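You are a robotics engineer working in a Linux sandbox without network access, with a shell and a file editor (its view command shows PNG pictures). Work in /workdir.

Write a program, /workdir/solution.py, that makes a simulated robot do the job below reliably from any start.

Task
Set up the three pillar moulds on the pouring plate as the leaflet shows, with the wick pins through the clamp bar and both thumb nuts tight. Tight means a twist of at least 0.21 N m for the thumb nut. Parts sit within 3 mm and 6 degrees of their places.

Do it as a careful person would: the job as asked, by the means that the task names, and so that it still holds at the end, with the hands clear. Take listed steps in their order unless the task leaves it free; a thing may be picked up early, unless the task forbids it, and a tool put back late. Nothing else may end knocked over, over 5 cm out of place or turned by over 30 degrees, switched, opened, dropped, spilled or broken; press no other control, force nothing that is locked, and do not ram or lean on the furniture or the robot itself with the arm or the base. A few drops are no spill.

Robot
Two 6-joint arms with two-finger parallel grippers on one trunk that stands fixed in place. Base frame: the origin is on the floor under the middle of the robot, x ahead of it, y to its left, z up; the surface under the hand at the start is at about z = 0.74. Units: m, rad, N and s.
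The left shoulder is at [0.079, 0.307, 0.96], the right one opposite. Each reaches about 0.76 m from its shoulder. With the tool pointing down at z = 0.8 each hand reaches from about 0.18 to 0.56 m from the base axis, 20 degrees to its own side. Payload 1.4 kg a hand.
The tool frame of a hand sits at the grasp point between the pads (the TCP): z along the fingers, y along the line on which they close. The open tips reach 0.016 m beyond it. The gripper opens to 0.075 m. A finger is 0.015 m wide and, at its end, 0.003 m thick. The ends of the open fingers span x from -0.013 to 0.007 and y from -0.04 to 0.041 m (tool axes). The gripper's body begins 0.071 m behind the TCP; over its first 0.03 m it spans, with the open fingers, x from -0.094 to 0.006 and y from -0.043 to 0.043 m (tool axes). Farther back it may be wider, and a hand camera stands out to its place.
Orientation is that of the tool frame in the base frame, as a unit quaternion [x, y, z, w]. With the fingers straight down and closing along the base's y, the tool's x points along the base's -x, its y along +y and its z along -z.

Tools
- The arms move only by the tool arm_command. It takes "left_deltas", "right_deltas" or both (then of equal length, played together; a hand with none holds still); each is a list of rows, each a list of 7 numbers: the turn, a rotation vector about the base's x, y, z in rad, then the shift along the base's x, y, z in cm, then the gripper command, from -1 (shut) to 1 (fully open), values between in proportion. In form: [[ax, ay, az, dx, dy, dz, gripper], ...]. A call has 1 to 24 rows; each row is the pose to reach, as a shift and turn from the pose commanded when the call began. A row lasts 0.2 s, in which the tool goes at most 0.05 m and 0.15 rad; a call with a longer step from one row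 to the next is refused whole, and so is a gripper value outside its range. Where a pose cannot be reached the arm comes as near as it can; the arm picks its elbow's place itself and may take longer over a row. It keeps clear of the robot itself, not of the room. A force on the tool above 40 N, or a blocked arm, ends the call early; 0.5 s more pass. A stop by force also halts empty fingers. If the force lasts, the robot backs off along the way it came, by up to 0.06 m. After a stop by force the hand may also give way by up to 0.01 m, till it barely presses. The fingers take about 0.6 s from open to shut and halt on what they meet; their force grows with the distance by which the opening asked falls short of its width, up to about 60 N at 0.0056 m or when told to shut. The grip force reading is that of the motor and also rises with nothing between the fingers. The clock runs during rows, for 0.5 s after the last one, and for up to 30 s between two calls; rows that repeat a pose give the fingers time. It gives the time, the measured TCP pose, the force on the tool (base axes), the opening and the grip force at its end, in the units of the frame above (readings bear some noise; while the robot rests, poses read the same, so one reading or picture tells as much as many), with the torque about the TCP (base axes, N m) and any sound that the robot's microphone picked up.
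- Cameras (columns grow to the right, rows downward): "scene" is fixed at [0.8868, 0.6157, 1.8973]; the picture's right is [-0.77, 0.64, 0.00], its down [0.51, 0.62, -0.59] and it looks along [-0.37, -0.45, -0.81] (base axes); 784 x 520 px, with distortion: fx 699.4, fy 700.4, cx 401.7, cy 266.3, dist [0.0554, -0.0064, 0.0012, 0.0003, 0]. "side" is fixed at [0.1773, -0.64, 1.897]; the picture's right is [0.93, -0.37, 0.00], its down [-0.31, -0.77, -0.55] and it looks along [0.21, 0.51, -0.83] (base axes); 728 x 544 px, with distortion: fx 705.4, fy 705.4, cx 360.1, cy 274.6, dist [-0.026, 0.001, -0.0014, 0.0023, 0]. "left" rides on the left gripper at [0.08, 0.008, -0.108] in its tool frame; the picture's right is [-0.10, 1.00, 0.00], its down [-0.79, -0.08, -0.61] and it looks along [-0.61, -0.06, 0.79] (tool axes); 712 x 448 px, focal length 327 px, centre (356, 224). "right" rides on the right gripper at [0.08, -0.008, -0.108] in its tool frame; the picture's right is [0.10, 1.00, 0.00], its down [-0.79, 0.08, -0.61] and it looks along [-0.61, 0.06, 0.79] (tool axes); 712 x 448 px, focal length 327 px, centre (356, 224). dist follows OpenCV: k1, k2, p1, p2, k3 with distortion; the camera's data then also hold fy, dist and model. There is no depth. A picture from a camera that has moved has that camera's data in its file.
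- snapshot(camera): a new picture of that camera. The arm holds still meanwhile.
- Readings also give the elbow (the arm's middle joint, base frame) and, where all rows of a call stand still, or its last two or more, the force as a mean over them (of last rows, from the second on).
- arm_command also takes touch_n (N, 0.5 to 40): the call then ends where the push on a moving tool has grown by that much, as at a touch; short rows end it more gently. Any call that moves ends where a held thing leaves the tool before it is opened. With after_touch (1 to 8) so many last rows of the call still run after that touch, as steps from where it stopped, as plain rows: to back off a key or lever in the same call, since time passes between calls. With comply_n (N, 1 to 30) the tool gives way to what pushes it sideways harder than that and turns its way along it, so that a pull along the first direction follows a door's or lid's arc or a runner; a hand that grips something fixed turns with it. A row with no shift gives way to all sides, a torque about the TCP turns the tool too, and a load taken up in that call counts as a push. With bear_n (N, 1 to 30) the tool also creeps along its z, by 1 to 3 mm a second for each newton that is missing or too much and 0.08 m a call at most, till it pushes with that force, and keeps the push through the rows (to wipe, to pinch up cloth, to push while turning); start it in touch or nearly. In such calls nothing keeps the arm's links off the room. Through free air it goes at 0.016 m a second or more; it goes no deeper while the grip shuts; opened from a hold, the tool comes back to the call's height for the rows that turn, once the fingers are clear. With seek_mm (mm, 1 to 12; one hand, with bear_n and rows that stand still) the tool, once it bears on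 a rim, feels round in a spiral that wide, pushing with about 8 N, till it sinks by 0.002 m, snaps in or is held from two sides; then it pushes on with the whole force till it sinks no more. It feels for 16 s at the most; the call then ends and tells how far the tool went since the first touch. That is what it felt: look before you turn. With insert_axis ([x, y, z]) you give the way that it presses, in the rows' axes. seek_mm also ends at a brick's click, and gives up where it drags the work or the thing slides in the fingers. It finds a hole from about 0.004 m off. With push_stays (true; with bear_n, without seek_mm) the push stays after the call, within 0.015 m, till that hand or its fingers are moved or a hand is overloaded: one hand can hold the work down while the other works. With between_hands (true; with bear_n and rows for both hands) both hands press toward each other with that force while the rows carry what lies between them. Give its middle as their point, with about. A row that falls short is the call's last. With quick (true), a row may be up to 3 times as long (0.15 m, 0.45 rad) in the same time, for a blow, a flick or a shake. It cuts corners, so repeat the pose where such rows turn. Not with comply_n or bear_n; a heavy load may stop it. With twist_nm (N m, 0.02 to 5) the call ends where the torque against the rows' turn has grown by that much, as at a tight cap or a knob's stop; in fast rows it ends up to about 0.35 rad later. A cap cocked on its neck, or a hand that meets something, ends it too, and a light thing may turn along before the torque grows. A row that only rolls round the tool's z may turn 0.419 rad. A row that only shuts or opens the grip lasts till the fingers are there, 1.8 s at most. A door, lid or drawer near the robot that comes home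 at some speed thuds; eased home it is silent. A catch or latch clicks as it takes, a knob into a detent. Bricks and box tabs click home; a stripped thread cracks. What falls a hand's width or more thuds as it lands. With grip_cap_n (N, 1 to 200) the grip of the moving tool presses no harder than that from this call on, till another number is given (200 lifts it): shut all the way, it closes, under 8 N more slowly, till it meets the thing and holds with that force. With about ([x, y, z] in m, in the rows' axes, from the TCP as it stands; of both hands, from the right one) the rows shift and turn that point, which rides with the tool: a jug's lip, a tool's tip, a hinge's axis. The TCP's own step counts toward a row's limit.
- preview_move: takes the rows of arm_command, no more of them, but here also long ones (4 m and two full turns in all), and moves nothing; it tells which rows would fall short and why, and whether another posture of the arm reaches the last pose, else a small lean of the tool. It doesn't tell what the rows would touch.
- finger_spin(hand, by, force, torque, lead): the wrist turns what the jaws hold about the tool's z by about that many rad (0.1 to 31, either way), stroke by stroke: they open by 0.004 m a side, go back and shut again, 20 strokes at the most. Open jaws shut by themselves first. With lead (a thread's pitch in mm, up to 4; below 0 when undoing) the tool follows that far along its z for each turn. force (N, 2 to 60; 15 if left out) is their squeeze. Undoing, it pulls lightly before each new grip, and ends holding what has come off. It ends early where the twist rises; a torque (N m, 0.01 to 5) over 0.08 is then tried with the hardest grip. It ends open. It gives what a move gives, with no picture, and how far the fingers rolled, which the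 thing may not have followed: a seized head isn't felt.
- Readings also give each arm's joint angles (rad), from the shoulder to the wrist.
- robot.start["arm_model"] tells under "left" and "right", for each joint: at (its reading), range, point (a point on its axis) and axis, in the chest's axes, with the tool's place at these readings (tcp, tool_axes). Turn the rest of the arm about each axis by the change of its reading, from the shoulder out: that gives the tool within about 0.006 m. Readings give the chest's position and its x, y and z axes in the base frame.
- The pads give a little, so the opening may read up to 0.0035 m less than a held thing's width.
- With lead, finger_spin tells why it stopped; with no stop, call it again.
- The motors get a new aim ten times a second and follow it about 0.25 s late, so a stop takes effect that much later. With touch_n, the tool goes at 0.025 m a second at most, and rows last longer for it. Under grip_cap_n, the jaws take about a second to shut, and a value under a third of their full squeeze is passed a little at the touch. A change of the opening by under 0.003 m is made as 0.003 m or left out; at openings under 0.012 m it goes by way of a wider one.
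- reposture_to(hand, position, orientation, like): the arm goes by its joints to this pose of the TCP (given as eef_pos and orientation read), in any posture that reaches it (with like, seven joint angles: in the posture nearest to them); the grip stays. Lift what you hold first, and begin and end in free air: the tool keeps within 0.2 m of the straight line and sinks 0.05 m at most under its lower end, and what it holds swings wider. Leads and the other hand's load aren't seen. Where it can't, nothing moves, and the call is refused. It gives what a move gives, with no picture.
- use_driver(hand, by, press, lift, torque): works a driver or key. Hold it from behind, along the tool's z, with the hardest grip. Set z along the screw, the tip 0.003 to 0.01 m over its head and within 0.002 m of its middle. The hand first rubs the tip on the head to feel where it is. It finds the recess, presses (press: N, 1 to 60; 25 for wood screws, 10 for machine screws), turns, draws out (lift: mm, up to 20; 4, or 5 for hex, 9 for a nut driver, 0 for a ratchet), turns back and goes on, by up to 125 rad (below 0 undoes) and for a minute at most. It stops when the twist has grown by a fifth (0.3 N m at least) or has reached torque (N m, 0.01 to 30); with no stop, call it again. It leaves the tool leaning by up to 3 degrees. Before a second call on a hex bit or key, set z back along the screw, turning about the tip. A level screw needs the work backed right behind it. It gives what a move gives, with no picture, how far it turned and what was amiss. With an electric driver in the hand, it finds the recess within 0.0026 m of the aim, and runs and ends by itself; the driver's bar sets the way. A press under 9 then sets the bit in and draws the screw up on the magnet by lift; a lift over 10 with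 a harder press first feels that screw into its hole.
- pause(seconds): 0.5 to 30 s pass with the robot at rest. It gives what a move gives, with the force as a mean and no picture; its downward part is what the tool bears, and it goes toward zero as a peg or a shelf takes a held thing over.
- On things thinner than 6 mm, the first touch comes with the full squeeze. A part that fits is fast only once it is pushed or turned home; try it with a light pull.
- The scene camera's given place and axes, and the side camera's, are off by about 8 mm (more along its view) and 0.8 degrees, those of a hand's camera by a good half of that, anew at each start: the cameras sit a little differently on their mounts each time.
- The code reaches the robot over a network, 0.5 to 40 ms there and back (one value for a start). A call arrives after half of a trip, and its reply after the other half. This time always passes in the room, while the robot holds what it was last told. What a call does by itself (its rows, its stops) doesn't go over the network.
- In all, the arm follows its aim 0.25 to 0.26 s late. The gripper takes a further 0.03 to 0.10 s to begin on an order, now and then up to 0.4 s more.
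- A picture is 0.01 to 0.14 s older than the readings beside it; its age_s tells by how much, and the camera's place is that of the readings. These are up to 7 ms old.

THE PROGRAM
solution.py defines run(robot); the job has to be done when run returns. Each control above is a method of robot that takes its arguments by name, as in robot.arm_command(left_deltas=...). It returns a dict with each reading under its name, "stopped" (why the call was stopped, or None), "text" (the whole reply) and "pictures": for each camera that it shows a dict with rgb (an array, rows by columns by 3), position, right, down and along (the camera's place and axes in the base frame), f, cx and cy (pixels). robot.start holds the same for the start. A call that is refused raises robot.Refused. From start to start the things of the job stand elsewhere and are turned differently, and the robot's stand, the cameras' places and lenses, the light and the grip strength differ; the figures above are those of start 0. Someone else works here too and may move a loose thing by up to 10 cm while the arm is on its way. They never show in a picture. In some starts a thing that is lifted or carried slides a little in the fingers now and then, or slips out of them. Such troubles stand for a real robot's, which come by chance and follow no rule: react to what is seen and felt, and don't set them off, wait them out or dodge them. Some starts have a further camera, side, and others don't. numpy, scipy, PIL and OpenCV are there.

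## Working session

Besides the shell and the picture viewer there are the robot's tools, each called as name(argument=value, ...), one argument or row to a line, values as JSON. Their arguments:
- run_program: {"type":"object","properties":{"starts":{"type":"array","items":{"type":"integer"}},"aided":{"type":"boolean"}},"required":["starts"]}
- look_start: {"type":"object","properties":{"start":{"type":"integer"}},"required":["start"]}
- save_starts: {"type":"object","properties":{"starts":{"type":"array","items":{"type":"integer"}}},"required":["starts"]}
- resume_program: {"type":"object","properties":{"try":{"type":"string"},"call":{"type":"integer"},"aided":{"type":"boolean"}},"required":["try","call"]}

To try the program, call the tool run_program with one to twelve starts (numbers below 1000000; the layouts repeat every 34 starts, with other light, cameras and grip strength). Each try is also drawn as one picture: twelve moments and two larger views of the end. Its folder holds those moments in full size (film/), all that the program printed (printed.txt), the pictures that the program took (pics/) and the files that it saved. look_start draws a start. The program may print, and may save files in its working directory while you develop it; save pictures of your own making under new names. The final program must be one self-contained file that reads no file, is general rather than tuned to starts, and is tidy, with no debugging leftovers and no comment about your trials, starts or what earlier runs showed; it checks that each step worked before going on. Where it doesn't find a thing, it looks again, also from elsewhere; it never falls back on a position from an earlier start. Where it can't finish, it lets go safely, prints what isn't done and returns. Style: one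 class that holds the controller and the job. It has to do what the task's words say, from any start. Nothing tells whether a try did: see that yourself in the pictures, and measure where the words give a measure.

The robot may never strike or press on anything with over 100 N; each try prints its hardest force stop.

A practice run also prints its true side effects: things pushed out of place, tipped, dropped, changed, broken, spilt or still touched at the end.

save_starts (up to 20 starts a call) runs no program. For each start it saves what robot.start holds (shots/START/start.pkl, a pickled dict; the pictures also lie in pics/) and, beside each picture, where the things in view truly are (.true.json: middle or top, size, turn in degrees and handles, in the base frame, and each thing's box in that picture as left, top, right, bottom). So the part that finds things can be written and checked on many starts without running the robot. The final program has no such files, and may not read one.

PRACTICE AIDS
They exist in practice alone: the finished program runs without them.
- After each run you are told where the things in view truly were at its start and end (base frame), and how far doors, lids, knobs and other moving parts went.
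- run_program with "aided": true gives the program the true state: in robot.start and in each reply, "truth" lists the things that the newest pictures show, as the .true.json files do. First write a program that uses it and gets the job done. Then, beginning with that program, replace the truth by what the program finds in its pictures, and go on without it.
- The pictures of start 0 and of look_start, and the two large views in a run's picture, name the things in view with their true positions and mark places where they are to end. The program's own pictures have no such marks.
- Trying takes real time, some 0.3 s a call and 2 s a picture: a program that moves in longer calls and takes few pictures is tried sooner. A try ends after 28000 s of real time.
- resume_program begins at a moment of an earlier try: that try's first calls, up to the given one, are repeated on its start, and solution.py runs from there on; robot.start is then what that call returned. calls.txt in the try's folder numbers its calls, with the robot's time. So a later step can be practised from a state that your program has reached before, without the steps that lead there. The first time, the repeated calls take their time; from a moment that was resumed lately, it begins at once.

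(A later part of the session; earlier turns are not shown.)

```bash
cd /workdir; cat src/b_belief.py src/c_vision.py
```

```text
class MouldRack:
    """The controller and the job."""

    def __init__(self, robot):
        self.robot, self.reply = robot, robot.start
        self.kit = kit()
        self.P = np.zeros((0, 0))
        self.nodes, self.things = [], []
        self.arms = {hand: self.make_arm(hand) for hand in HANDS}
        self.plate = self.site = None
        self.lost, self.strayed = [], set()
        self.dice = np.random.default_rng(0)

    # ---- The filter: a tree of uncertain poses ----

    def add_node(self, T, parent, covariance, **facts):
        n = len(self.P)
        self.P = np.pad(self.P, (0, 6))
        self.P[n:, n:] = covariance
        self.nodes.append(Record(T=T, parent=parent, block=slice(n, n + 6), **facts))
        return self.nodes[-1]

    def add_thing(self, name, T):
        self.things.append(self.add_node(T, None, self.resting(30, 20), name=name, shape=self.kit[name], score=None,
                                         placed=False, astray=False, snug=False))
        return self.things[-1]

    def forget(self, thing):
        """Marks a thing that has left its place to be searched for."""
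        W = self.where(thing)
        if thing is self.plate:
            self.reset(thing, upright(W), None, self.resting(3, 3))
            thing.astray = True
        else:
            self.things = [t for t in self.things if t is not thing]
            self.lost.append(W[:3, 3])
        self.strayed.add(thing.name)

    @staticmethod
    def resting(across, turn):
        return spread(across, .15, .1, turn)

    def reset(self, node, T, parent, covariance):
        """Forgets what was known of a node and gives it a pose relative to a parent."""
        node.T, node.parent = T, parent
        self.P[node.block] = self.P[:, node.block] = 0
        self.P[node.block, node.block] = covariance

    def locate(self, node):
        """A node's pose in the base frame, and how it changes in its own axes with the filter's state."""
        J = np.zeros((6, len(self.P)))
        if node is None:
            return np.eye(4), J
        T, J = self.locate(node.parent)
        if hasattr(node, 'hand'):
            arm = self.arms[node.hand]
            F, rates = self.forward(arm, arm.q + arm.offset.T)
            link = inv(arm.foot) @ F
            T, J = T @ link, adjoint(inv(link)) @ J
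            J[:, arm.offset.block] = np.kron(np.eye(2), F[:3, :3].T) @ rates
        J = adjoint(inv(node.T)) @ J
        J[:, node.block] += np.eye(6)
        return T @ node.T, J

    def where(self, node):
        return self.locate(node)[0]

    def correct(self, G, H, pull):
        """A Kalman update by a measurement of G x with information H and information vector pull."""
        K = self.P @ G.T @ inv(np.eye(6) + H @ G @ self.P @ G.T)
        x = K @ pull
        self.P -= K @ H @ G @ self.P
        self.P = (self.P + self.P.T) / 2
        for node in self.nodes:
            node.T = node.T + x[node.block] if node.T.ndim == 1 else node.T @ twist(x[node.block])

    # ---- The arms ----

    def make_arm(self, hand):
        spec, chest = self.reply['arm_model'][hand], 1000 * np.array(self.reply['chest position'])
        points = 1000 * np.array(spec['point'])[JOINTS] + chest
        axes = np.array(spec['axis'])[JOINTS]
        axes /= np.linalg.norm(axes, axis=1)[:, None]
        screws = np.zeros((6, 4, 4))
        for K, axis, point in zip(screws, axes, points):
            K[:3, :3], K[:3, 3] = skew(axis), np.cross(point, axis)
        tool = pose(1000 * np.array(spec['tcp']) + chest, Rotation.from_matrix(np.transpose(spec['tool_axes'])).as_matrix())
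        arm = Record(hand=hand, points=points, axes=axes, screws=screws, zero=np.array(spec['at'])[JOINTS], zero_tool=tool,
                     limits=np.array(spec['range'])[JOINTS].T, foot=pose(points[0]), grip=OPEN, load=None, held=0.,
                     mounted=False, sag=np.zeros(6), friction=FRICTION.copy())
        arm.limits[0, 2] = .4       # the elbow never comes straight
        self.read(arm)
        arm.aim = arm.seen_at = arm.reading
        picture = self.reply['pictures'][hand]
        camera = pose(1000 * np.array(picture['position']), Rotation.from_matrix(
            np.c_[picture['right'], picture['down'], picture['along']]).as_matrix())
        arm.offset = self.add_node(np.zeros(6), None, np.diag(np.square([.7, .8, .8, 1.8, 1.8, 1.8])) * DEG ** 2)
        arm.base = self.add_node(arm.foot, None, spread(6, 4, .5, .5))
        arm.tool = self.add_node(np.eye(4), arm.base, spread(.5, .5, .12, .12), hand=hand)
        arm.camera = self.add_node(inv(arm.reading) @ camera, arm.tool, spread(4, 6, .6, .4))
        return arm

    def other(self, arm):
        return self.arms[HANDS[arm.hand == 'left']]

    def read(self, arm):
        r, hand = self.reply, arm.hand
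        arm.reading = pose(1000 * np.array(r[hand + '_eef_pos']), Rotation.from_quat(r[hand + '_orientation']).as_matrix())
        arm.q = self.backward(arm, arm.reading, np.array(r[hand + '_joint angles'])[JOINTS], arm.limits + [[-1], [1]], 2)[0]
        arm.opening = 1000 * r[hand + '_width']

    @staticmethod
    def forward(arm, q):
        """The tool's pose for joint angles q, and its rates of shift and turn for each joint."""
        T, points, axes = np.tile(np.eye(4), q.shape[:-1] + (1, 1)), [], []
        for i, K in enumerate(arm.screws):
            points.append(T[..., :3, :3] @ arm.points[i] + T[..., :3, 3])
            axes.append(T[..., :3, :3] @ arm.axes[i])
            angle = (q[..., i] - arm.zero[i])[..., None, None]
            T = T @ (np.eye(4) + np.sin(angle) * K + (1 - np.cos(angle)) * (K @ K))
        T = T @ arm.zero_tool
        points, axes = np.stack(points, -2), np.stack(axes, -2)
        return T, np.swapaxes(np.concatenate([np.cross(axes, T[..., None, :3, 3] - points), axes], -1), -1, -2)

    def backward(self, arm, T, q, limits, rounds):
        """Joint angles for poses T, from the guess q on, and by how much they miss."""
        weight = np.array([1, 1, 1, 200, 200, 200.])
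        for _ in range(rounds):
            F, rates = self.forward(arm, q)
            J = rates * weight[:, None]
            step = np.linalg.solve(np.swapaxes(J, -1, -2) @ J + 10 * np.eye(6),
                                   np.swapaxes(J, -1, -2) @ (gap(F, T) * weight)[..., None])[..., 0]
            q = np.clip(q + step / np.maximum(1, np.abs(step).max(-1, keepdims=True) / .5), *limits)
        return q, np.linalg.norm(gap(self.forward(arm, q)[0], T) * weight, axis=-1)

    def true_pose(self, arm, q):
        """Where the tool truly is at joint readings q."""
        return arm.base.T @ inv(arm.foot) @ self.forward(arm, q + arm.offset.T)[0] @ arm.tool.T

    def joints_for(self, arm, T, guess=None):
        """The joint readings at which the tool truly is at T, and by how much they miss."""
        T = arm.foot @ inv(arm.base.T) @ T @ inv(arm.tool.T)
        rounds = 6
        if guess is None:
            out = T[..., :2, 3] - arm.points[0, :2]
            guess = [0, .4, 1.5, .8, 1.57, 0] + np.arctan2(out[..., 1:], out[..., :1]) * np.eye(6)[0] * arm.axes[0, 2]
            rounds = 14
        q, miss = self.backward(arm, T, guess + arm.offset.T, arm.limits + arm.offset.T + [[.02], [-.02]], rounds)
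        return q - arm.offset.T, miss

    # ---- Seeing ----

    def view(self, arm, picture):
        """Prepares a hand camera's picture. The small error of the arm's model is partly new in each."""
        keep = .7 * np.exp(-np.linalg.norm(gap(arm.seen_at, arm.reading) * [1, 1, 1, 200, 200, 200]) / 50)
        block = arm.tool.block
        arm.tool.T = twist(keep * gap(np.eye(4), arm.tool.T))
        self.P[block] *= keep
        self.P[:, block] *= keep
        self.P[block, block] += (1 - keep ** 2) * spread(.5, .5, .12, .12)
        arm.seen_at = arm.reading
        image = cv2.GaussianBlur(picture['rgb'].astype(np.float32), (0, 0), .5)
        return Record(arm=arm, image=image, f=picture['f'], centre=np.array([picture['cx'], picture['cy']]) - .5,
                      hand=gripper(round(arm.opening) + (arm.load is not None)), grain=None)

    @staticmethod
    def pixels(view, points):
        return view.f * points[..., :2] / np.maximum(points[..., 2:], 1) + view.centre

    @staticmethod
    def inside(view, uv, margin=3):
        return ((uv > margin) & (uv < np.array(view.image.shape[1::-1]) - 1 - margin)).all(-1)

    def blockers(self, view, thing=None):
        """What may hide a thing: shapes with their poses in the camera's frame."""
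        back = inv(self.where(view.arm.camera))
        other = self.other(view.arm)
        return [(t.shape, back @ self.where(t)) for t in self.things if t is not thing] + [
            (view.hand, inv(view.arm.camera.T)), (gripper(round(other.opening)), back @ self.where(other.tool))]

    def outline(self, view, shape, blockers, T):
        """The visible edge samples of a shape at pose T in the camera's frame, and which share of it they are."""
        eye, edges = inv(T)[:3, 3], [shape.edges]
        for radius, z0, z1, x in shape.rods:
            out = eye[:2] - [x, 0]
            if np.linalg.norm(out) > 1.05 * radius:
                for angle in np.arctan2(out[1], out[0]) + np.array([-1, 1]) * np.arccos(radius / np.linalg.norm(out)):
                    foot = [x + radius * np.cos(angle), radius * np.sin(angle)]
                    edges.append(line([*foot, z0], [*foot, z1], 3.))
        edges = np.vstack(edges)
        if shape is not view.hand:
            edges = edges[~hidden(shape, edges[:, :3], eye)]
        points = put(T, edges[:, :3])
        shown = (points[:, 2] > 20) & self.inside(view, self.pixels(view, points))
        rays = points / np.linalg.norm(points, axis=1)[:, None]
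        for other, U in blockers:
            middle = put(U, other.middle)[0]
            near = shown & (np.linalg.norm(np.cross(rays, middle), axis=1) < other.radius + 3)
            if near.any():
                shown[near] = ~hidden(other, put(inv(U), points[near]), inv(U)[:3, 3])
        edges, points = edges[shown], points[shown]
        along = 10 * (self.pixels(view, points + .1 * edges[:, 3:6] @ T[:3, :3].T) - self.pixels(view, points))
        scale = np.linalg.norm(along, axis=1) + 1e-9
        return Record(points=edges[:, :3], normals=along[:, ::-1] * [-1, 1] / scale[:, None],
                      weights=np.minimum(scale * edges[:, 6] / 3, 1), share=shown.mean() if len(shown) else 0)

    def slopes(self, view, edge, T):
        """How each sample moves across its edge in the picture as the shape moves in its own axes."""
        points = put(T, edge.points)
        across = view.f / points[:, 2:] * np.c_[edge.normals, -(edge.normals * points[:, :2]).sum(1) / points[:, 2]]
        across = across @ T[:3, :3]
        return self.pixels(view, points), np.c_[across, np.cross(edge.points, across)]

    @staticmethod
    def ridges(view, uv, normals, reach):
        """Colour steps along each sample's normal: their distances and how clear they are."""
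        offsets = np.arange(-reach - 1, reach + 1.1, .5)
        grid = uv[:, None] + offsets[:, None] * normals[:, None]
        lines = [cv2.remap(view.image, (grid + k * normals[:, None, ::-1] * [1, -1]).astype(np.float32), None,
                           cv2.INTER_CUBIC, borderMode=cv2.BORDER_REPLICATE) for k in (-1, 0, 1)]
        profile = sum(lines) / 3
        slope = np.linalg.norm(profile[:, 2:] - profile[:, :-2], axis=2)
        a, b, c = slope[:, :-2], slope[:, 1:-1], slope[:, 2:]
        askew = np.linalg.norm(lines[2] - lines[0], axis=2)[:, 2:-2] / 2
        clear = np.where((b > a) & (b >= c) & (b > 4), b ** 2 / (b ** 2 + 10 ** 2 + 6 * askew ** 2), 0)
        best = np.argsort(-clear, 1)[:, :5]
        places = offsets[2:-2] + .25 * (a - c) / np.minimum(a - 2 * b + c, -1e-6)
        return np.take_along_axis(places, best, 1), np.take_along_axis(clear, best, 1)

    def fit(self, view, trace, T, S, x):
        """Draws an outline onto the picture's edges, from T moved by x on, with S as the prior covariance of x."""
        result = Record(score=0., x=x, size=0., share=0.)
        for widths in ((2.5, 2.5, 2, 1.6, 1.3), (1.2, 1, .8, .7, .7, .7)):
            U = T @ twist(x)
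            edge = trace(U)
            if edge.weights.sum() < 6:
                return result
            start = self.pixels(view, put(U, edge.points))
            places, clear = self.ridges(view, start, edge.normals, int(3 * widths[0]))
            for width in widths:
                uv, J = self.slopes(view, edge, T @ twist(x))
                off = places - ((uv - start) * edge.normals).sum(1)[:, None]
                match = clear * np.exp(-.5 * (off / width) ** 2)
                total = match.sum(1)
                weights = edge.weights * total / (total + .3)
                H = J.T @ (J * weights[:, None]) / (1.3 * width) ** 2
                pull = J.T @ (edge.weights * (match * off).sum(1) / (total + .3)) / (1.3 * width) ** 2 + H @ x
                x = S @ np.linalg.solve(np.eye(6) + H @ S, pull)
        return Record(score=weights.sum() / edge.weights.sum(), x=x, H=H, pull=pull, size=edge.weights.sum(), share=edge.share)

    def rate(self, view, edge, poses):
        """How well the grain of the picture runs along an outline at each of many poses."""
        if view.grain is None:
            gx, gy = (cv2.Sobel(view.image, cv2.CV_32F, dx, 1 - dx) / 8 for dx in (1, 0))
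            xx, xy, yy = (gx * gx).sum(2), (gx * gy).sum(2), (gy * gy).sum(2)
            view.grain = cv2.GaussianBlur(np.dstack([xx - yy, 2 * xy]) / (xx + yy + 8 ** 2)[..., None], (0, 0), 1.8)
        some = slice(None, None, 1 + len(edge.points) // 90)
        nx, ny = edge.normals[some].T
        grain = cv2.remap(view.grain, self.pixels(view, put(poses, edge.points[some])).astype(np.float32), None, cv2.INTER_LINEAR)
        return (grain[..., 0] * (nx * nx - ny * ny) + grain[..., 1] * 2 * nx * ny) @ edge.weights[some] / edge.weights[some].sum()

    def doubt(self, view, edge, T, S):
        """By how many pixels an outline may be off."""
        J = self.slopes(view, edge, T)[1]
        return np.sqrt(np.einsum('ij,jk,ik->i', J, S, J).mean()) if edge.weights.sum() > 6 else 0

    def hunt(self, view, trace, T, S):
        """The best fit of an outline whose pose is T give or take S; trace gives the outline for a pose."""
        edge = trace(T)
        starts, doubt = [np.zeros(6)], self.doubt(view, edge, T, S)
        if doubt > 2.2:
            J = self.slopes(view, edge, T)[1]
            values, vectors = np.linalg.eigh(S)
            root = vectors * np.sqrt(np.maximum(values, 0))
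            X = 1.3 * self.dice.standard_normal((int(min(300 * doubt, 8000)), 6)) @ root.T
            for jitter in (.3, .15, .07):
                elite = X[np.argsort(-self.rate(view, edge, T @ twist(X)))[:40]]
                X = np.vstack([elite, np.repeat(elite, 25, 0) + jitter * self.dice.standard_normal((1000, 6)) @ root.T])
            for x in X[np.argsort(-self.rate(view, edge, T @ twist(X)))[:300]]:
                if len(starts) < 4 and all(np.std(J @ (x - s)) > 2 for s in starts):
                    starts.append(x)
        return max((self.fit(view, trace, T, S, x) for x in starts), key=lambda f: f.score)

    def expect(self, view, node):
        """A node's pose in the camera's frame, how that changes with the state, and its covariance."""
        (W, J), (C, JC) = self.locate(node), self.locate(view.arm.camera)
        G = J - adjoint(inv(W) @ C) @ JC
        return inv(C) @ W, G, G @ self.P @ G.T

    def accept(self, G, found, bias):
        """Feeds a fit to the filter, allowing for a bias, in mm, that all its edges share."""
        soften = inv(np.eye(6) + found.H @ spread(bias, bias, bias / 2, bias / 2))
        self.correct(G, soften @ found.H, soften @ found.pull)

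    def see_fingers(self, view):
        """Measures from the open fingers how the camera sits on its mount."""
        camera = view.arm.camera
        T = inv(camera.T)
        G = np.zeros((6, len(self.P)))
        G[:, camera.block] = -adjoint(camera.T)
        found = self.hunt(view, partial(self.outline, view, view.hand, []), T, G @ self.P @ G.T)
        if found.score > .55:
            self.accept(G, found, .5)
        return found.score > .55

    def measure(self, view, thing, slack):
        """Fits one thing to the picture. Returns the score, or None where too little of it shows.

        slack: how far the thing may have been shifted without the filter's knowledge.
        """
        T, G, S = self.expect(view, thing)
        trace = partial(self.outline, view, thing.shape, self.blockers(view, thing))
        share = trace(T).share
        if share < (.25 if thing.shape.radius < 100 else .05):
            return None
        slack = slack * (share > .2)
        found = self.hunt(view, trace, T, S + slack)
        if found.size < 15:
            return None
        if found.score > GOOD:
            blur = inv(found.H + 1e-6 * np.eye(6)) + spread(.3, .3, .2, .2)
            if found.x @ np.linalg.solve(S + blur, found.x) > 14:
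                self.P[thing.block, thing.block] += 4 * slack
            self.accept(G, found, np.linalg.norm(T[:3, 3]) / 1500)
        return found.score

    def align(self, view, things):
        """Where the camera's own pose is in doubt, fits all standing things as one."""
        T, G, S = self.expect(view, things[0])
        members = [(t.shape, self.blockers(view, t), inv(self.where(things[0])) @ self.where(t)) for t in things]

        def trace(U):
            edges = [self.outline(view, shape, [(s, U @ inv(T) @ B) for s, B in blockers[:-2]] + blockers[-2:], U @ link)
                     for shape, blockers, link in members]
            return Record(points=np.vstack([put(link, e.points) for e, (_, _, link) in zip(edges, members)]), share=1.,
                          normals=np.vstack([e.normals for e in edges]), weights=np.concatenate([e.weights for e in edges]))

        if self.doubt(view, trace(T), T, S) > 3:
            found = self.hunt(view, trace, T, S)
            if found.score < GOOD - .08 or found.size < 60:
                return False
            self.accept(G, found, .7)
        return True

    def slack(self, thing):
        """How far a thing may have shifted since the last picture: on the board, or between the fingers."""
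        if thing.placed:
            return np.zeros((6, 6))
        if thing.parent is None or thing.parent is self.plate:
            return self.resting(1, 1)
        A = adjoint(inv(thing.T) @ pose(PAD))
        return A @ np.diag(np.square([1, .2, 1, .2 * DEG, 1.5 * DEG, .3 * DEG])) @ A.T

    def study(self, view):
        """Measures every thing that is near enough to the camera, the most prominent first."""
        eye = self.where(view.arm.camera)[:3, 3]
        for thing in self.things:
            thing.score, thing.distance = None, np.linalg.norm(self.where(thing)[:3, 3] - eye)
        near = sorted((t for t in self.things if t.distance < 330 + 2 * t.shape.radius), key=lambda t: t.distance / t.shape.radius)
        standing = [t for t in near if t.parent is None or t.parent is self.plate]
        view.aligned = not standing or self.align(view, standing)
        if view.aligned:
            for thing in near:
                thing.score = self.measure(view, thing, self.slack(thing))
                if thing.score is None or thing.score > GOOD or thing.placed or thing is self.plate:
                    continue
                if thing.parent is not None:
                    thing.score = self.measure(view, thing, 12 * self.slack(thing) + spread(0, 2, 2, 0))
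                elif thing.score < GOOD / 2 and thing.name not in self.strayed:
                    self.forget(thing)

    def tinted(self, view, name, T):
        """Whether the picture has a part's colour where the part would be."""
        uv = self.pixels(view, put(T, self.kit[name].tone))
        uv = uv[self.inside(view, uv)].astype(int)
        if not len(uv):
            return False
        hue, saturation, _ = cv2.cvtColor(np.median(view.image[uv[:, 1], uv[:, 0]], 0)[None, None] / 255, cv2.COLOR_RGB2HSV)[0, 0]
        if name not in HUES:
            return saturation < .45
        return saturation > .3 and abs((hue - HUES[name] + 180) % 360 - 180) < 22

    def look(self, arm):
        view = self.view(arm, self.robot.snapshot(camera=arm.hand)['pictures'][arm.hand])
        if not arm.mounted and arm.opening > OPEN - 2:
            arm.mounted = self.see_fingers(view)
        self.study(view)
        return view

    # ---- Finding ----

    def scan(self, view, name, spots, yaws):
        """Fits of a kind of part that stands upright within 30 mm of one of the spots."""
        shape, blockers = self.kit[name], self.blockers(view)
        camera, J = self.locate(view.arm.camera)
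        back, grid, leads = inv(camera), np.mgrid[-30:31:3, -30:31:3, :1].reshape(3, -1).T, []
        for spot in spots:
            for yaw in yaws:
                W = pose(spot, yaw=yaw)
                edge = self.outline(view, shape, blockers[-2:], back @ W)
                if edge.share < .3 or edge.weights.sum() < 12:
                    break
                poses = np.tile(W, (len(grid), 1, 1))
                poses[:, :3, 3] += grid
                rates = np.where(self.vacant(poses[:, :3, 3]), self.rate(view, edge, back @ poses), -1)
                leads.append((rates.max(), poses[rates.argmax()]))
        finds, tried = [], []
        for _, W in sorted(leads, key=lambda lead: -lead[0])[:40]:
            near = sum(np.linalg.norm(W[:3, 3] - other) < 15 for other in tried)
            if len(tried) < 8 and near < 2 and self.tinted(view, name, back @ W):
                tried.append(W[:3, 3])
                G = adjoint(inv(back @ W)) @ J
                S = self.resting(2.5, np.ptp(yaws[:2]) / DEG / 2) + G @ self.P @ G.T * np.outer(*2 * [[0, 0, 1, 1, 1, 0]])
                fit = self.hunt(view, partial(self.outline, view, shape, blockers), back @ W, S)
                if fit.score > GOOD and fit.share > .5 and fit.size > 12:
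                    finds.append(Record(name=name, fit=fit, seen=back @ W @ twist(fit.x)))
        return finds

    def vacant(self, points, margin=8, skip=None):
        """Whether points lie clear of the known things' footprints."""
        free = np.ones(len(points), bool)
        for thing in self.things:
            if thing.parent is None and thing is not skip:
                faces = carried(self.where(thing), max((body for body, _ in thing.shape.bodies), key=lambda b: b[:-2, 3].sum() / len(b)))
                free &= (points @ faces[:-2, :3].T - faces[:-2, 3]).max(1) > margin
        return free

    def missing(self):
        return [name for name, count in NEEDED.items() if sum(t.name == name for t in self.things) < count]

    def adopt(self, view, finds):
        """Takes the best of the fits as the things that are missing."""
        for find in sorted(finds, key=lambda f: -f.fit.score):
            W = self.where(view.arm.camera) @ find.seen
            if find.name in self.missing() and self.vacant(W[None, :3, 3])[0]:
                T, G, _ = self.expect(view, self.add_thing(find.name, upright(W)))
                find.fit.pull = find.fit.H @ gap(np.eye(4), inv(T) @ find.seen)
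                self.accept(G, find.fit, .4)

    def peer(self, point, turns=(-.5, 0, .5), hands=HANDS):
        """Looks at a point of the board from above all things, with the hand that gets there best."""
        options = []
        for arm in (self.arms[hand] for hand in hands):
            out = np.arctan2(*(point - arm.points[0])[1::-1])
            for tilt in np.arange(0, 51, 10) * DEG:
                poses = np.array([pose(point, pointing(tilt, out + turn)) @ pose([10, 0, -200 / np.cos(tilt)]) for turn in turns])
                options += [(cost + 2 * tilt, arm, T) for cost, T in zip(self.strain(arm, poses), poses) if cost < np.inf]
        for _, arm, T in sorted(options, key=lambda option: option[0])[:4]:
            arm.grip = OPEN if arm.load is None else arm.grip
            if self.reach(arm, T):
                return self.look(arm)
        return None

    def find_plate(self, askew=12):
        """Searches for the plate, which lies across the robot's way give or take so many degrees."""
        yaws = np.add.outer([-90, 90], np.arange(-askew, askew + 1, 3)).ravel() * DEG
        for x, y in ((460, 170), (460, 30), (460, 310), (580, 170), (380, 170), (580, 30), (580, 310)):
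            view = self.peer(np.array([x, y, BOARD]), hands=HANDS[:1])
            if view:
                spots = np.mgrid[-60:121:60, -120:121:60, :1].reshape(3, -1).T + [x, y, BOARD]
                self.adopt(view, self.scan(view, 'plate', spots, yaws))
            for thing in self.things:
                if thing.name == 'plate':
                    return thing
        raise RuntimeError('the pouring plate is not to be seen')

    def find_plate_again(self):
        if self.peer(self.where(self.plate)[:3, 3]) and not seen(self.plate):
            rack = [t for t in self.things if t is self.plate or t.parent is self.plate]
            self.things = [t for t in self.things if not any(t is part for part in rack)]
            try:
                self.plate = self.find_plate(30)
            finally:
                self.things += [t for t in rack if t.parent is not None or t is self.plate]
            for thing in rack:
                thing.parent = thing.parent and self.plate
        self.plate.astray = False

    def in_sight(self, view, points):
        """Which points of the base frame a picture shows, well inside its frame and not too far off."""
        camera = self.where(view.arm.camera)
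        seen = put(inv(camera), points)
        shown = (seen[:, 2] > 20) & self.inside(view, self.pixels(view, seen), 22) & (np.linalg.norm(seen, axis=1) < 400)
        for shape, U in self.blockers(view):
            shown &= ~hidden(shape, put(inv(U), seen), inv(U)[:3, 3])
        return shown

    def find(self, near):
        """Searches the board for the loose parts that are missing, from the point near outward."""
        tiles = put(self.site, np.mgrid[-360:361:60, -210:91:60, :1].reshape(3, -1).T) * [1, 1, 0] + [0, 0, BOARD]
        for turns in ((-.5, 0, .5), (-1.3, -1, 1, 1.3)):
            unseen, point = self.vacant(tiles, -20), np.r_[near[:2], BOARD]
            while self.missing() and unseen.any():
                view = self.peer(point, turns)
                if view and view.aligned:
                    shown = self.in_sight(view, tiles + [0, 0, 5])
                    self.adopt(view, [find for name in self.missing() for find in self.scan(view, name, tiles[shown], self.headings(name))])
                    unseen &= ~shown
                unseen &= np.linalg.norm(tiles - point, axis=1) > 45
                costs = np.linalg.norm(tiles - point, axis=1) + .5 * np.linalg.norm(tiles - near, axis=1)
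                first = tiles[np.where(unseen, costs, np.inf).argmin()]
                point = tiles[unseen & (np.linalg.norm(tiles - first, axis=1) < 130)].mean(0) if unseen.any() else point
                unseen &= (tiles != first).any(1) | (np.linalg.norm(first - point) < 45)
        return not self.missing()

    def headings(self, name):
        sides = self.kit[name].sides
        count = 45 if name == 'clamp bar' else 24 // sides if sides else 1
        return heading(self.site) + np.arange(count) * 2 * np.pi / max(sides, 1) / count
```

```bash
cd /workdir; cat src/d_motion.py src/e_plan.py
```

```text
    # ---- Moving ----

    def command(self, arm, aims, **options):
        """One call with commanded poses as its rows. Returns whether the arm got through them all."""
        steps = gap(arm.aim, aims)
        rows = np.c_[steps[:, 3:], steps[:, :3] / 10, np.full(len(steps), 2 * arm.grip / OPEN - 1)]
        self.reply = self.robot.arm_command(**{arm.hand + '_deltas': rows.tolist()}, **options)
        for each in self.arms.values():
            self.read(each)
        stop = self.reply['stopped'] or ''
        through = not stop and not any('reach' in key for key in self.reply)
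        arm.aim = aims[-1] if through else arm.reading
        for each in self.arms.values():
            if each.load is not None and (each.opening < .6 * each.held or each is arm and 'left the tool' in stop):
                thing, each.load = each.load, None
                self.forget(thing)
                raise RuntimeError(f'the {thing.name} slipped out of the fingers')
        require(not stop or 'torque grew' in stop, f'the {arm.hand} arm was stopped')
        return through

    def play(self, arm, aims, **options):
        """Plays commanded poses, in as many rows and calls as they take."""
        rows, last = [], arm.aim
        for aim in aims:
            step = gap(last, aim)
            count = 1 + int(max(np.linalg.norm(step[:3]) / 48, np.linalg.norm(step[3:]) / .145) / (3 if 'quick' in options else 1))
            rows += [moved(last, step * (i + 1) / count) for i in range(count)]
            last = aim
        return all(self.command(arm, chunk, **options) for chunk in np.array_split(np.array(rows), (len(rows) + 23) // 24))

    def drive(self, arm, path, free=True, wrench=np.zeros(6), **options):
        """Leads the joints along a path, with each command ahead of its joint by the joint's friction.

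        free: nothing is touched on the way, so that what is missing at the end tells of the arm's lag.
        wrench: the force and torque (N, N mm) that the tool is to exert at the end.
        """
        commands, sense, last = [], np.zeros(6), arm.q
        extra = wrench @ self.forward(arm, path[-1])[1] / 1000 / STIFFNESS
        for i, q in enumerate(path):
            sense = np.where(np.abs(q - last) > 7e-4, np.sign(q - last), sense)
            commands.append(q + arm.sag + sense * arm.friction + extra * (i + 1) / len(path))
            last = q
        aims = self.forward(arm, np.clip(commands + commands[-1:] * (len(path) > 2), *arm.limits))[0]
        done = self.play(arm, aims, **options)
        if done and free:
            arm.sag = np.clip(arm.sag + .35 * (last - arm.q), -.06, .06)
            arm.friction = np.clip(arm.friction + .06 * sense * (last - arm.q), FRICTION / 3, FRICTION * 2)
        return done

    def glide(self, arm, T, pace=15, **options):
        """Moves the tool straight to the true pose T, by so many mm a row."""
        now = self.where(arm.tool)
        step = gap(now, T)
        count = 1 + int(max(np.linalg.norm(step[:3]) / pace, np.linalg.norm(step[3:]) / .08))
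        path, miss = self.joints_for(arm, np.array([moved(now, step * (i + 1) / count) for i in range(count)]), arm.q)
        return miss.max() < 3 and self.drive(arm, path, **options)

    def settle(self, arm, T, points, across, up=2.):
        """Brings the tool to T, so that the given points of the tool frame are off by less than across and up."""
        for attempt in range(14):
            off = put(self.where(arm.tool), points) - put(T, points)
            if max(np.linalg.norm(off[:, :2], axis=1).max() / across, np.abs(off[:, 2]).max() / up) < 1 + attempt / 8:
                return True
            if not self.glide(arm, T):
                break
        return False

    def press(self, arm, T, point, force):
        """Leans on a point of the tool frame straight down with a force, as the tool is held at T."""
        q, push = self.joints_for(arm, T, arm.q)[0], np.array([0, 0, -force])
        return self.drive(arm, [q] * 4, free=False, wrench=np.r_[push, np.cross(T[:3, :3] @ point, push)])

    def jaws(self, arm, opening, **options):
        arm.grip = min(opening, OPEN)
        self.play(arm, [arm.aim] * 2, **options)

    def surroundings(self, skip):
        """All that a hand has to keep clear of, as convex bodies and as points."""
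        things = [(t.shape, self.where(t)) for t in self.things if t is not skip]
        bodies = [carried(W, body) for shape, W in things for body, _ in shape.bodies] + [np.array([[0, 0, 1, BOARD]]), TRUNK]
        if self.site is not None:
            bodies.append(carried(self.site, LEAFLET))
        return Record(bodies=bodies, cloud=np.vstack([put(W, shape.cloud) for shape, W in things] + [np.zeros((1, 3))]))

    @staticmethod
    def room(poses, opening, load, around):
        """How far a hand and its load stay from the surroundings at each tool pose."""
        hand = gripper(round(opening))
        bodies, cloud = [faces + [0, 0, 0, 3 * (i > 3)] for i, faces in enumerate(hand.faces)], hand.cloud
        if load is not None:
            bodies += [carried(load.T, body) for body, _ in load.shape.bodies]
            cloud = np.vstack([cloud, put(load.T, load.shape.cloud)])
        return np.array([min(apart(bodies, put(inv(T), around.cloud)), apart(around.bodies, put(T, cloud))) for T in poses])

    def route(self, arm, goal):
        """The lowest arch of joint angles that leads clear of all things to the goal."""
        around, best = self.surroundings(arm.load), (-np.inf, None)
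        around.bodies += [carried(self.where(self.other(arm).tool), faces + [0, 0, 0, 20]) for faces in gripper(OPEN).faces]
        up = [np.r_[q[0], -.1, 1.4, 1.3, q[4:]] - q for q in (arm.q, goal)]
        s = np.linspace(0, 1, 41)[:, None]
        for first, second in sorted(np.ndindex(6, 6), key=lambda pair: sum(pair) + max(pair)):
            knots = arm.q, arm.q + .28 * first * up[0], goal + .28 * second * up[1], goal
            curve = sum(w * s ** i * (1 - s) ** (3 - i) * knot for i, (w, knot) in enumerate(zip((1, 3, 3, 1), knots)))
            poses = self.true_pose(arm, curve)
            steps = gap(poses[:-1], poses[1:])
            length = np.r_[0, np.cumsum(np.linalg.norm(steps * [1, 1, 1, 300, 300, 300], axis=1) + 1e-6)]
            room = self.room(poses, max(arm.grip, arm.opening), arm.load, around)
            need = np.minimum(20, np.minimum(room[0] + .15 * length, room[-1] + .15 * (length[-1] - length)) - 2)
            spare = (room - need).min() if room.min() > min(3, room[0] - .5, room[-1] - .5) else -np.inf
            if spare > best[0]:
                t = np.linspace(0, 1, 4 + int(length[-1] / 26))[1:]
                best = spare, np.transpose([np.interp(length[-1] * t * t * (3 - 2 * t), length, joint) for joint in curve.T])
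            if spare > 0:
                break
        return best[1]

    def travel(self, arm, goal):
        """Takes an arm through free air to joint angles."""
        path = self.route(arm, goal)
        return path is not None and self.drive(arm, path)

    def reach(self, arm, T):
        """Takes the tool through free air to the true pose T, with the other arm out of the way."""
        self.park(self.other(arm))
        goal, miss = self.joints_for(arm, T)
        return miss < 3 and self.travel(arm, goal)

    def park(self, arm):
        goal = np.array([-.7, -.1, 1.7, 1.35, 1.57, 0])
        return np.abs(arm.q - goal).max() < .1 or self.travel(arm, goal)

    # ---- Planning ----

    def strain(self, arm, poses):
        """How awkward tool poses are for an arm; infinite where it can't take them."""
        q, miss = self.joints_for(arm, poses)
        edge = np.minimum(q - arm.limits[0], arm.limits[1] - q)
        cost = np.exp(-edge / .15).sum(-1) + .08 * q[..., 5] ** 2 + .4 * (q[..., 4] - np.pi / 2) ** 2
        hand = put(self.forward(arm, q)[0], gripper(OPEN).cloud)
        clear = (hand @ TRUNK[:, :3].T - TRUNK[:, 3]).max(-1).min(-1)
        return np.where((miss < .5) & (edge.min(-1) > .06) & (clear > 6), cost + np.exp(-np.abs(clear) / 10), np.inf)

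    def stance(self, arm, thing, W, link, rise, opening):
        """The best way for a hand to stand at a part's pose W: its cost, and the turn of the part that goes with it.

        link: the tool's pose in the part's frame. The hand also has to get rise above that, and to back away.
        """
        turns = alike(thing.shape)
        at = W @ turns @ link
        poses = np.array([at, shifted(at, [0, 0, rise]), at @ pose([0, 0, -BACK / 2]), at @ pose([0, 0, -BACK])])
        costs, best = self.strain(arm, poses.reshape(-1, 4, 4)).reshape(4, -1).max(0), (np.inf, None)
        around = self.surroundings(thing)
        for k in np.argsort(costs):
            if costs[k] >= best[0]:
                break
            room = self.room(poses[:, k], opening, None, around).min()
            if room > .3:
                best = min(best, (costs[k] + .1 * max(0, 8 - room), turns[k]), key=lambda b: b[0])
        return best

    def plan(self, thing, source, goal, rise):
        """The hand and the grip with which a part can both be taken at one pose and be set down at another."""
        shape, best = thing.shape, Record(cost=np.inf)
        for tilt in np.arange(0, 61, 10) * DEG:
            for along in (0, -30, 30) if shape.sides == 2 else (0,):
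                link = pose(yaw=np.pi / 2 * (thing is self.plate)) @ grip(shape, tilt, along)
                price = 2 * tilt + abs(along) / 50
                for arm in self.arms.values() if price < best.cost else ():
                    cost = price + self.stance(arm, thing, goal, link, rise, shape.width + 6)[0]
                    if cost < best.cost:
                        more, turn = self.stance(arm, thing, source, link, 20, min(shape.width + 18, OPEN))
                        if cost + more < best.cost:
                            best = Record(cost=cost + more, arm=arm, link=link, turn=turn)
        return best

    def spots(self, thing, near):
        """Poses on the board where a part would have room, the nearest to a point first."""
        places = put(self.site, np.mgrid[-330:331:30, -180:61:30, :1].reshape(3, -1).T) * [1, 1, 0] + [0, 0, BOARD]
        for place in places[np.argsort(np.linalg.norm(places - near, axis=1))]:
            W = pose(place, yaw=heading(self.site))
            cloud = put(W, thing.shape.cloud)
            if self.vacant(cloud, 30, thing).all() and np.abs(put(inv(self.site), cloud)[:, 0]).max() < 360:
                yield W

    def swing(self, point):
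        """The hand, its grip and the clockwise run of headings with which a nut at a point is best turned."""
        best = Record(value=-np.inf)
        for arm in self.arms.values():
            yaws = np.arctan2(*(point - arm.points[0])[1::-1]) - np.arange(-20, 21) * STEP
            for tilt in np.arange(0, 61, 10) * DEG:
                link = grip(self.kit['thumb nut'], tilt)
                poses = np.array([pose(point, yaw=yaw) @ link for yaw in yaws])
                costs = np.maximum(self.strain(arm, poses), self.strain(arm, poses @ pose([0, 0, -30])))
                for count in (4, 8, 12, 16, 20):
                    worst = np.lib.stride_tricks.sliding_window_view(costs, count + 1).max(1)
                    value = 1.5 * np.log(count) - worst.min() - 2 * tilt
                    if value > best.value:
                        best = Record(value=value, arm=arm, link=link, yaws=yaws[worst.argmin():][:count + 1])
        return best
```

```bash
cd /workdir; cat src/f_job.py
```

```text
    # ---- Handling ----

    def sight(self, arm, thing):
        """Takes a picture that has to show a thing."""
        self.look(arm)
        if not seen(thing) and not thing.placed:
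            self.forget(thing)
        require(seen(thing), f'the {thing.name} is not where it was')

    def grasp(self, thing, plan, lean=0):
        """Shuts a hand on a part. lean: the force with which the fingertips first feel for what lies under them."""
        arm, shape = plan.arm, thing.shape

        def target(back):
            return self.where(thing) @ plan.turn @ plan.link @ pose([0, 0, -back])

        require(plan.cost < np.inf, f'the {thing.name} is out of reach')
        arm.grip = min(shape.width + 30, OPEN)
        require(self.reach(arm, target(BACK)), f'the way to the {thing.name} is blocked')
        self.sight(arm, thing)
        require(not self.lost, 'something has been moved')
        arm.grip = min(shape.width + 18, OPEN)
        self.glide(arm, target(16))
        self.sight(arm, thing)
        require(self.settle(arm, target(0), PAD[None], .7), f'the hand does not get round the {thing.name}')
        if lean:
            self.press(arm, target(0), PAD, lean)
        self.jaws(arm, 0, grip_cap_n=10 if shape.soft else 40)
        if not (.6 * shape.width if shape.soft else max(shape.width - 4.5, .5)) < arm.opening < shape.width + 2.5:
            self.jaws(arm, shape.width + 18)
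            raise RuntimeError(f'the grip on the {thing.name} failed')
        if shape.soft:
            thing.shape = squeezed(shape, (arm.opening + 1.3) / shape.width)
        ideal = inv(plan.link)
        off = gap(ideal, inv(self.where(arm.tool)) @ self.where(thing) @ plan.turn) * [1, 0, 1, 0, 1, 0]
        self.reset(thing, moved(ideal, off), arm.tool, 0)
        self.P[thing.block, thing.block] = self.slack(thing) / 2
        arm.load, arm.held = thing, arm.opening

    def lift(self, arm):
        """Raises the held part straight up, till it is clear of the board or of all that stands on the plate."""
        W, rise = self.where(arm.load), 20
        if not self.vacant(W[None, :3, 3], 0)[0]:
            way = SEATS[arm.load.name.split()[-1]]
            rise = np.clip(BOARD + way.height + way.over - W[2, 3], 5, 120)
        self.glide(arm, shifted(self.where(arm.tool), [0, 0, rise]), pace=8)

    def release(self, arm, T, parent, covariance):
        """Lets go of the held part, which then lies at T in the parent's frame, backs away and looks at it."""
        thing, arm.load = arm.load, None
        self.drive(arm, [arm.q], free=False)
        self.jaws(arm, thing.shape.width + 6)
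        thing.shape = self.kit[thing.name]
        self.reset(thing, T, parent, covariance)
        self.back_off(arm)
        self.sight(arm, thing)

    def back_off(self, arm):
        return any(self.glide(arm, self.where(arm.tool) @ pose([0, 0, -back]), pace=12) for back in (BACK, BACK / 2))

    def put_down(self, arm, W):
        """Sets the held part on the board at the pose W."""
        thing = arm.load
        turn = self.stance(arm, thing, W, inv(thing.T), 20, thing.shape.width + 6)[1]
        require(turn is not None and self.reach(arm, shifted(W @ turn @ inv(thing.T), [0, 0, 20])),
                f'the {thing.name} cannot be put down')
        self.look(arm)
        T = W @ turn @ inv(thing.T)
        self.glide(arm, T, pace=4, free=False)
        self.press(arm, T, thing.T[:3, 3], 4)
        self.release(arm, upright(self.where(thing)), None, self.resting(2, 2))

    def shift(self, thing, spots):
        """Moves a part to the first of the poses on the board that a hand can take it to."""
        for W in spots:
            plan = self.plan(thing, self.where(thing), W, 20)
            if plan.cost < np.inf:
                self.grasp(thing, plan)
                self.lift(plan.arm)
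                return self.put_down(plan.arm, W)
        raise RuntimeError(f'the {thing.name} is out of reach')

    def lay_aside(self, arm):
        thing = arm.load
        self.put_down(arm, next((W for W in self.spots(thing, self.where(thing)[:3, 3])
                                 if self.stance(arm, thing, W, inv(thing.T), 20, thing.shape.width + 6)[1] is not None), self.site))

    def fetch(self, name, seat, over):
        """Picks up a part with a hand that also gets to its seat, by way of the other hand if need be."""
        goal = self.where(self.plate) @ seat
        loose = sorted((t for t in self.things if t.name == name and not t.placed),
                       key=lambda t: np.linalg.norm(gap(goal, self.where(t))[:3]))
        require(loose, f'no {name} is to be seen')
        for thing in loose:
            plan = self.plan(thing, self.where(thing), goal, over)
            if plan.cost < np.inf:
                break
        else:
            self.shift(thing, (W for W in self.spots(thing, goal[:3, 3]) if self.plan(thing, W, goal, over).cost < np.inf))
            plan = self.plan(thing, self.where(thing), goal, over)
        self.grasp(thing, plan)
        self.lift(plan.arm)
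        return plan.arm

    def short_of(self, thing, seat):
        """The shift and turn by which a part is off its seat on the plate."""
        return gap(self.where(self.plate) @ seat, self.where(thing))

    def insert(self, arm, seat, way):
        """Sets the held part into its seat, a pose in the plate's frame, and lets go of it."""
        thing = arm.load
        turn = self.stance(arm, thing, self.where(self.plate) @ seat, inv(thing.T), way.over, thing.shape.width + 6)[1]
        if turn is None:
            self.lay_aside(arm)
            raise RuntimeError(f'the {thing.name} has to be taken anew')
        seat = seat @ turn

        def target(height):
            return self.where(self.plate) @ seat @ pose([0, 0, height]) @ inv(thing.T)

        def sight_both():
            self.look(arm)
            self.plate.astray = not any(seen(t) for t in self.things if t.placed or t is self.plate)
            require(not self.plate.astray, 'the plate is not where it was')

        require(self.reach(arm, shifted(target(way.over), self.site[:3, 1] * way.aside)), 'the way to the plate is blocked')
        sight_both()
        if way.over > way.entry + 30:
            self.glide(arm, target(way.entry + 14))
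            sight_both()
        for _ in range(3):
            self.glide(arm, target(way.entry + 5), pace=5)
            sight_both()
            self.settle(arm, target(way.entry + 2.5), put(thing.T, thing.shape.feet), .6)
            self.glide(arm, target(max(way.entry - 11, -1)), pace=3, free=False)
            self.P[self.plate.block, self.plate.block] += spread(.3, 0, 0, .1)
            if way.entry > 12:
                if self.short_of(thing, seat)[2] > way.entry - 6:
                    continue
                self.glide(arm, target(-1), pace=3, free=False)
            if way.force:
                self.press(arm, target(-1), thing.T[:3, 3], way.force)
            if self.short_of(thing, seat)[2] < way.short + 2:
                self.look(arm)
                if self.short_of(thing, seat)[2] < way.short:
                    break
        else:
            raise RuntimeError(f'the {thing.name} does not go home')
        if thing.shape.soft:
            self.press_flat(arm, target(-1))
        above = pose([0, 0, max(self.short_of(thing, seat)[2] - 1.5, 0)])
        self.release(arm, seat @ above, self.plate, spread(.5, way.short / 3, .5, 1))
        off = self.short_of(thing, seat)
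        require(np.linalg.norm(off[:2]) < 2.5 and off[2] < way.short and np.linalg.norm(off[3:5]) < 3 * DEG,
                f'the {thing.name} does not sit in its place')
        return thing

    def press_flat(self, arm, T):
        """Loosens the grip on a seal and pushes it home with the fingertips."""
        seal, arm.load = arm.load, None
        self.jaws(arm, seal.shape.width + 3)
        self.press(arm, T, seal.T[:3, 3], 18)
        arm.load = seal

    # ---- The nuts ----

    def twist_felt(self, arm, nut):
        """The torque with which the hand at rest turns a nut clockwise."""
        lever = (self.where(arm.tool) - self.where(nut))[:3, 3] / 1000
        return self.reply[arm.hand + '_wrist_torque'][2] + np.cross(lever, self.reply[arm.hand + '_ft_force'])[2]

    def around(self, nut, swing, yaws):
        """The tool's poses on a nut at some headings."""
        return np.array([pose(self.where(nut)[:3, 3] - [0, 0, .5], yaw=yaw) @ swing.link for yaw in yaws])

    def stroke(self, nut, swing, torque):
        """Turns the gripped nut through one swing, once it is snug in small steps. Returns whether it took the torque."""
        arm, yaw, step = swing.arm, swing.yaws[0], FINE
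        for _ in range(60):
            turn = min(step if nut.snug else np.pi, yaw - swing.yaws[-1])
            if turn < DEG:
                break
            yaws = np.linspace(yaw, yaw - turn, 2 + int(turn / STEP - .01))[1:]
            through = self.drive(arm, self.joints_for(arm, self.around(nut, swing, yaws), arm.q)[0], free=False,
                                 **({'twist_nm': SNUG} if turn > FINE else {}))
            require(arm.opening > nut.shape.width - 4, 'the thumb nut slipped out of the grip')
            felt, low = self.twist_felt(arm, nut), nut.T[2, 3] < CLAMPED + 2
            yaw = yaws[-1] if through else yaw + gap(self.around(nut, swing, [yaw])[0], self.where(arm.tool))[5]
            nut.snug |= low and (felt > SNUG or not through)
            if low and felt > torque:
                return True
            step = FINE if felt > .12 or not through else min(2 * step, 4 * STEP)
        return False

    def screw(self, nut, torque, height=-np.inf):
        """Turns a nut down, stroke by stroke, till it takes the torque or is at the height."""
        swing = self.swing(self.where(nut)[:3, 3])
        require(swing.value > -np.inf, 'a thumb nut is out of reach')
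        arm = swing.arm
        arm.grip = nut.shape.width + 12
        require(self.reach(arm, self.around(nut, swing, swing.yaws)[0] @ pose([0, 0, -30])), 'the way to a thumb nut is blocked')
        for _ in range(45):
            self.P[nut.block, nut.block] += spread(0, .6, 0, 0)
            self.sight(arm, nut)
            if nut.T[2, 3] < height:
                break
            require(self.settle(arm, self.around(nut, swing, swing.yaws)[0], PAD[None], 1.2), 'the hand does not get round a thumb nut')
            self.jaws(arm, 0, grip_cap_n=200 if nut.snug else 40)
            try:
                done = self.stroke(nut, swing, torque)
            finally:
                self.jaws(arm, nut.shape.width + 11)
            if done:
                break
            self.drive(arm, self.joints_for(arm, self.around(nut, swing, swing.yaws[-3::-2]), arm.q)[0], quick=True)
        else:
            raise RuntimeError('a thumb nut does not come tight')
        self.back_off(arm)
        self.sight(arm, nut)

    # ---- The job ----

    def survey(self):
        for arm in self.arms.values():
            arm.mounted = arm.mounted or self.see_fingers(self.view(arm, self.robot.start['pictures'][arm.hand]))
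        self.plate = self.plate or self.find_plate()
        self.site = self.where(self.plate)
        self.find(put(self.site, np.array([[0, -110, 0.]]))[0])

    def draw_plate(self):
        """Draws the plate nearer where it stands too far off for a hand to set the bar on."""
        bar, way = self.named('clamp bar')[0], SEATS['bar']

        def cost(pull):
            seat = self.where(self.plate) @ pose([0, 5 - pull, way.height])
            return self.plan(bar, seat, seat, way.over).cost + pull / 20

        if cost(0) < np.inf:
            return
        W = self.where(self.plate) @ pose([0, -min(range(12, 73, 4), key=cost), 0])
        for thing in self.things:
            if thing is not self.plate and apart([carried(W, self.plate.shape.bodies[0][0])], put(self.where(thing), thing.shape.cloud)) < 15:
                self.shift(thing, [W @ pose([0, -115, 0])] if thing is bar else self.spots(thing, self.site[:3, 3] - 150 * self.site[:3, 1]))
        plan = self.plan(self.plate, self.where(self.plate), W, 0)
        self.grasp(self.plate, plan, lean=3)
        arm, toward = plan.arm, -W[:3, 1]
        goal = shifted(self.where(arm.tool), gap(self.where(self.plate), W)[:3] * [1, 1, 0])
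        for force in range(2, 25, 2):
            self.glide(arm, goal, pace=5, free=False, wrench=np.r_[force * toward, 0, 0, 0])
            if gap(self.where(arm.tool), goal)[:3] @ toward < 2:
                break
        self.release(arm, upright(self.where(self.plate)), None, self.resting(3, 3))
        require(cost(5) < np.inf, 'the plate stands too far off')

    def named(self, name):
        things = [t for t in self.things if t.name == name]
        require(things, f'no {name} is to be seen')
        return things

    def mount(self, name, x):
        """Puts a part in its place, at x along the plate."""
        way = SEATS[name.split()[-1]]
        under = [t for t in self.things if t.placed and t.shape.soft and abs(t.T[0, 3] - x) < 5]
        seat = under[0].T @ pose([0, 0, 12]) if way.height == 24 else pose([x, 0, way.height])
        arm = next((arm for arm in self.arms.values() if arm.load is not None), None) or self.fetch(name, seat, way.over)
        thing = self.insert(arm, seat, way)
        height = thing.T[2, 3] if name == 'thumb nut' else seat[2, 3]
        self.reset(thing, pose([*seat[:2, 3], height], yaw=heading(thing.T)), self.plate, spread(.2, .05, .05, .5))
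        thing.placed = True

    def tighten(self, x, *limits):
        self.screw(min(self.named('thumb nut'), key=lambda t: abs(t.T[0, 3] - x)), *limits)

    def steps(self):
        """The job in the leaflet's order: what each step achieves, and the step."""
        steps = [('parts found', self.survey), ('plate within reach', self.draw_plate)]
        for part in ('{} seal', 'wick pin', '{} tube'):
            steps += [(f'{part.format(form)} at the {form} pocket', partial(self.mount, part.format(form), x))
                      for form, (_, _, x) in POCKETS.items()]
        steps.append(('clamp bar on', partial(self.mount, 'clamp bar', 0)))
        for part in ('collar', 'thumb nut'):
            steps += [(f'{part} on the {side} stud', partial(self.mount, part, x)) for side, x in zip(HANDS, STUDS)]
        left, right = STUDS
        return steps + [('left nut run down', partial(self.tighten, left, SNUG, CLAMPED + 1.1)),
                        ('right nut run down', partial(self.tighten, right, SNUG)),
                        ('left nut tight', partial(self.tighten, left, TIGHT)),
                        ('right nut tight', partial(self.tighten, right, TIGHT)),
                        ('left nut checked', partial(self.tighten, left, TIGHT))]

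    def withdraw(self):
        """Takes the hands straight away from whatever they are near."""
        for arm in self.arms.values():
            if self.room([self.where(arm.tool)], arm.opening, arm.load, self.surroundings(arm.load))[0] < 15:
                self.back_off(arm) if arm.load is None else self.lift(arm)

    def catch_up(self):
        """Finds again what has left its place."""
        if self.plate is not None and self.plate.astray:
            self.find_plate_again()
        if self.lost:
            near, self.lost = self.lost[-1], []
            self.find(near)

    def attempt(self, step):
        """Does a step, and after a mishap does it again from a fresh look. Returns the last mishap if it stays undone."""
        trouble = None
        for _ in range(6):
            try:
                if trouble:
                    self.withdraw()
                self.catch_up()
                return step()
            except (RuntimeError, self.robot.Refused) as error:
                trouble = error
        return trouble

    def let_go(self):
        self.withdraw()
        for arm in self.arms.values():
            if arm.load is not None:
                self.lay_aside(arm)
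            require(self.park(arm), 'an arm cannot get clear')

    def run(self):
        steps = self.steps()
        for i, (_, step) in enumerate(steps):
            trouble = self.attempt(step)
            if trouble:
                print(f'Stopped, as {trouble}. Not done:', '; '.join(name for name, _ in steps[i:]))
                break
        trouble = self.attempt(self.let_go)
        if trouble:
            print(f'The hands are not clear, as {trouble}.')


def run(robot):
    MouldRack(robot).run()
```

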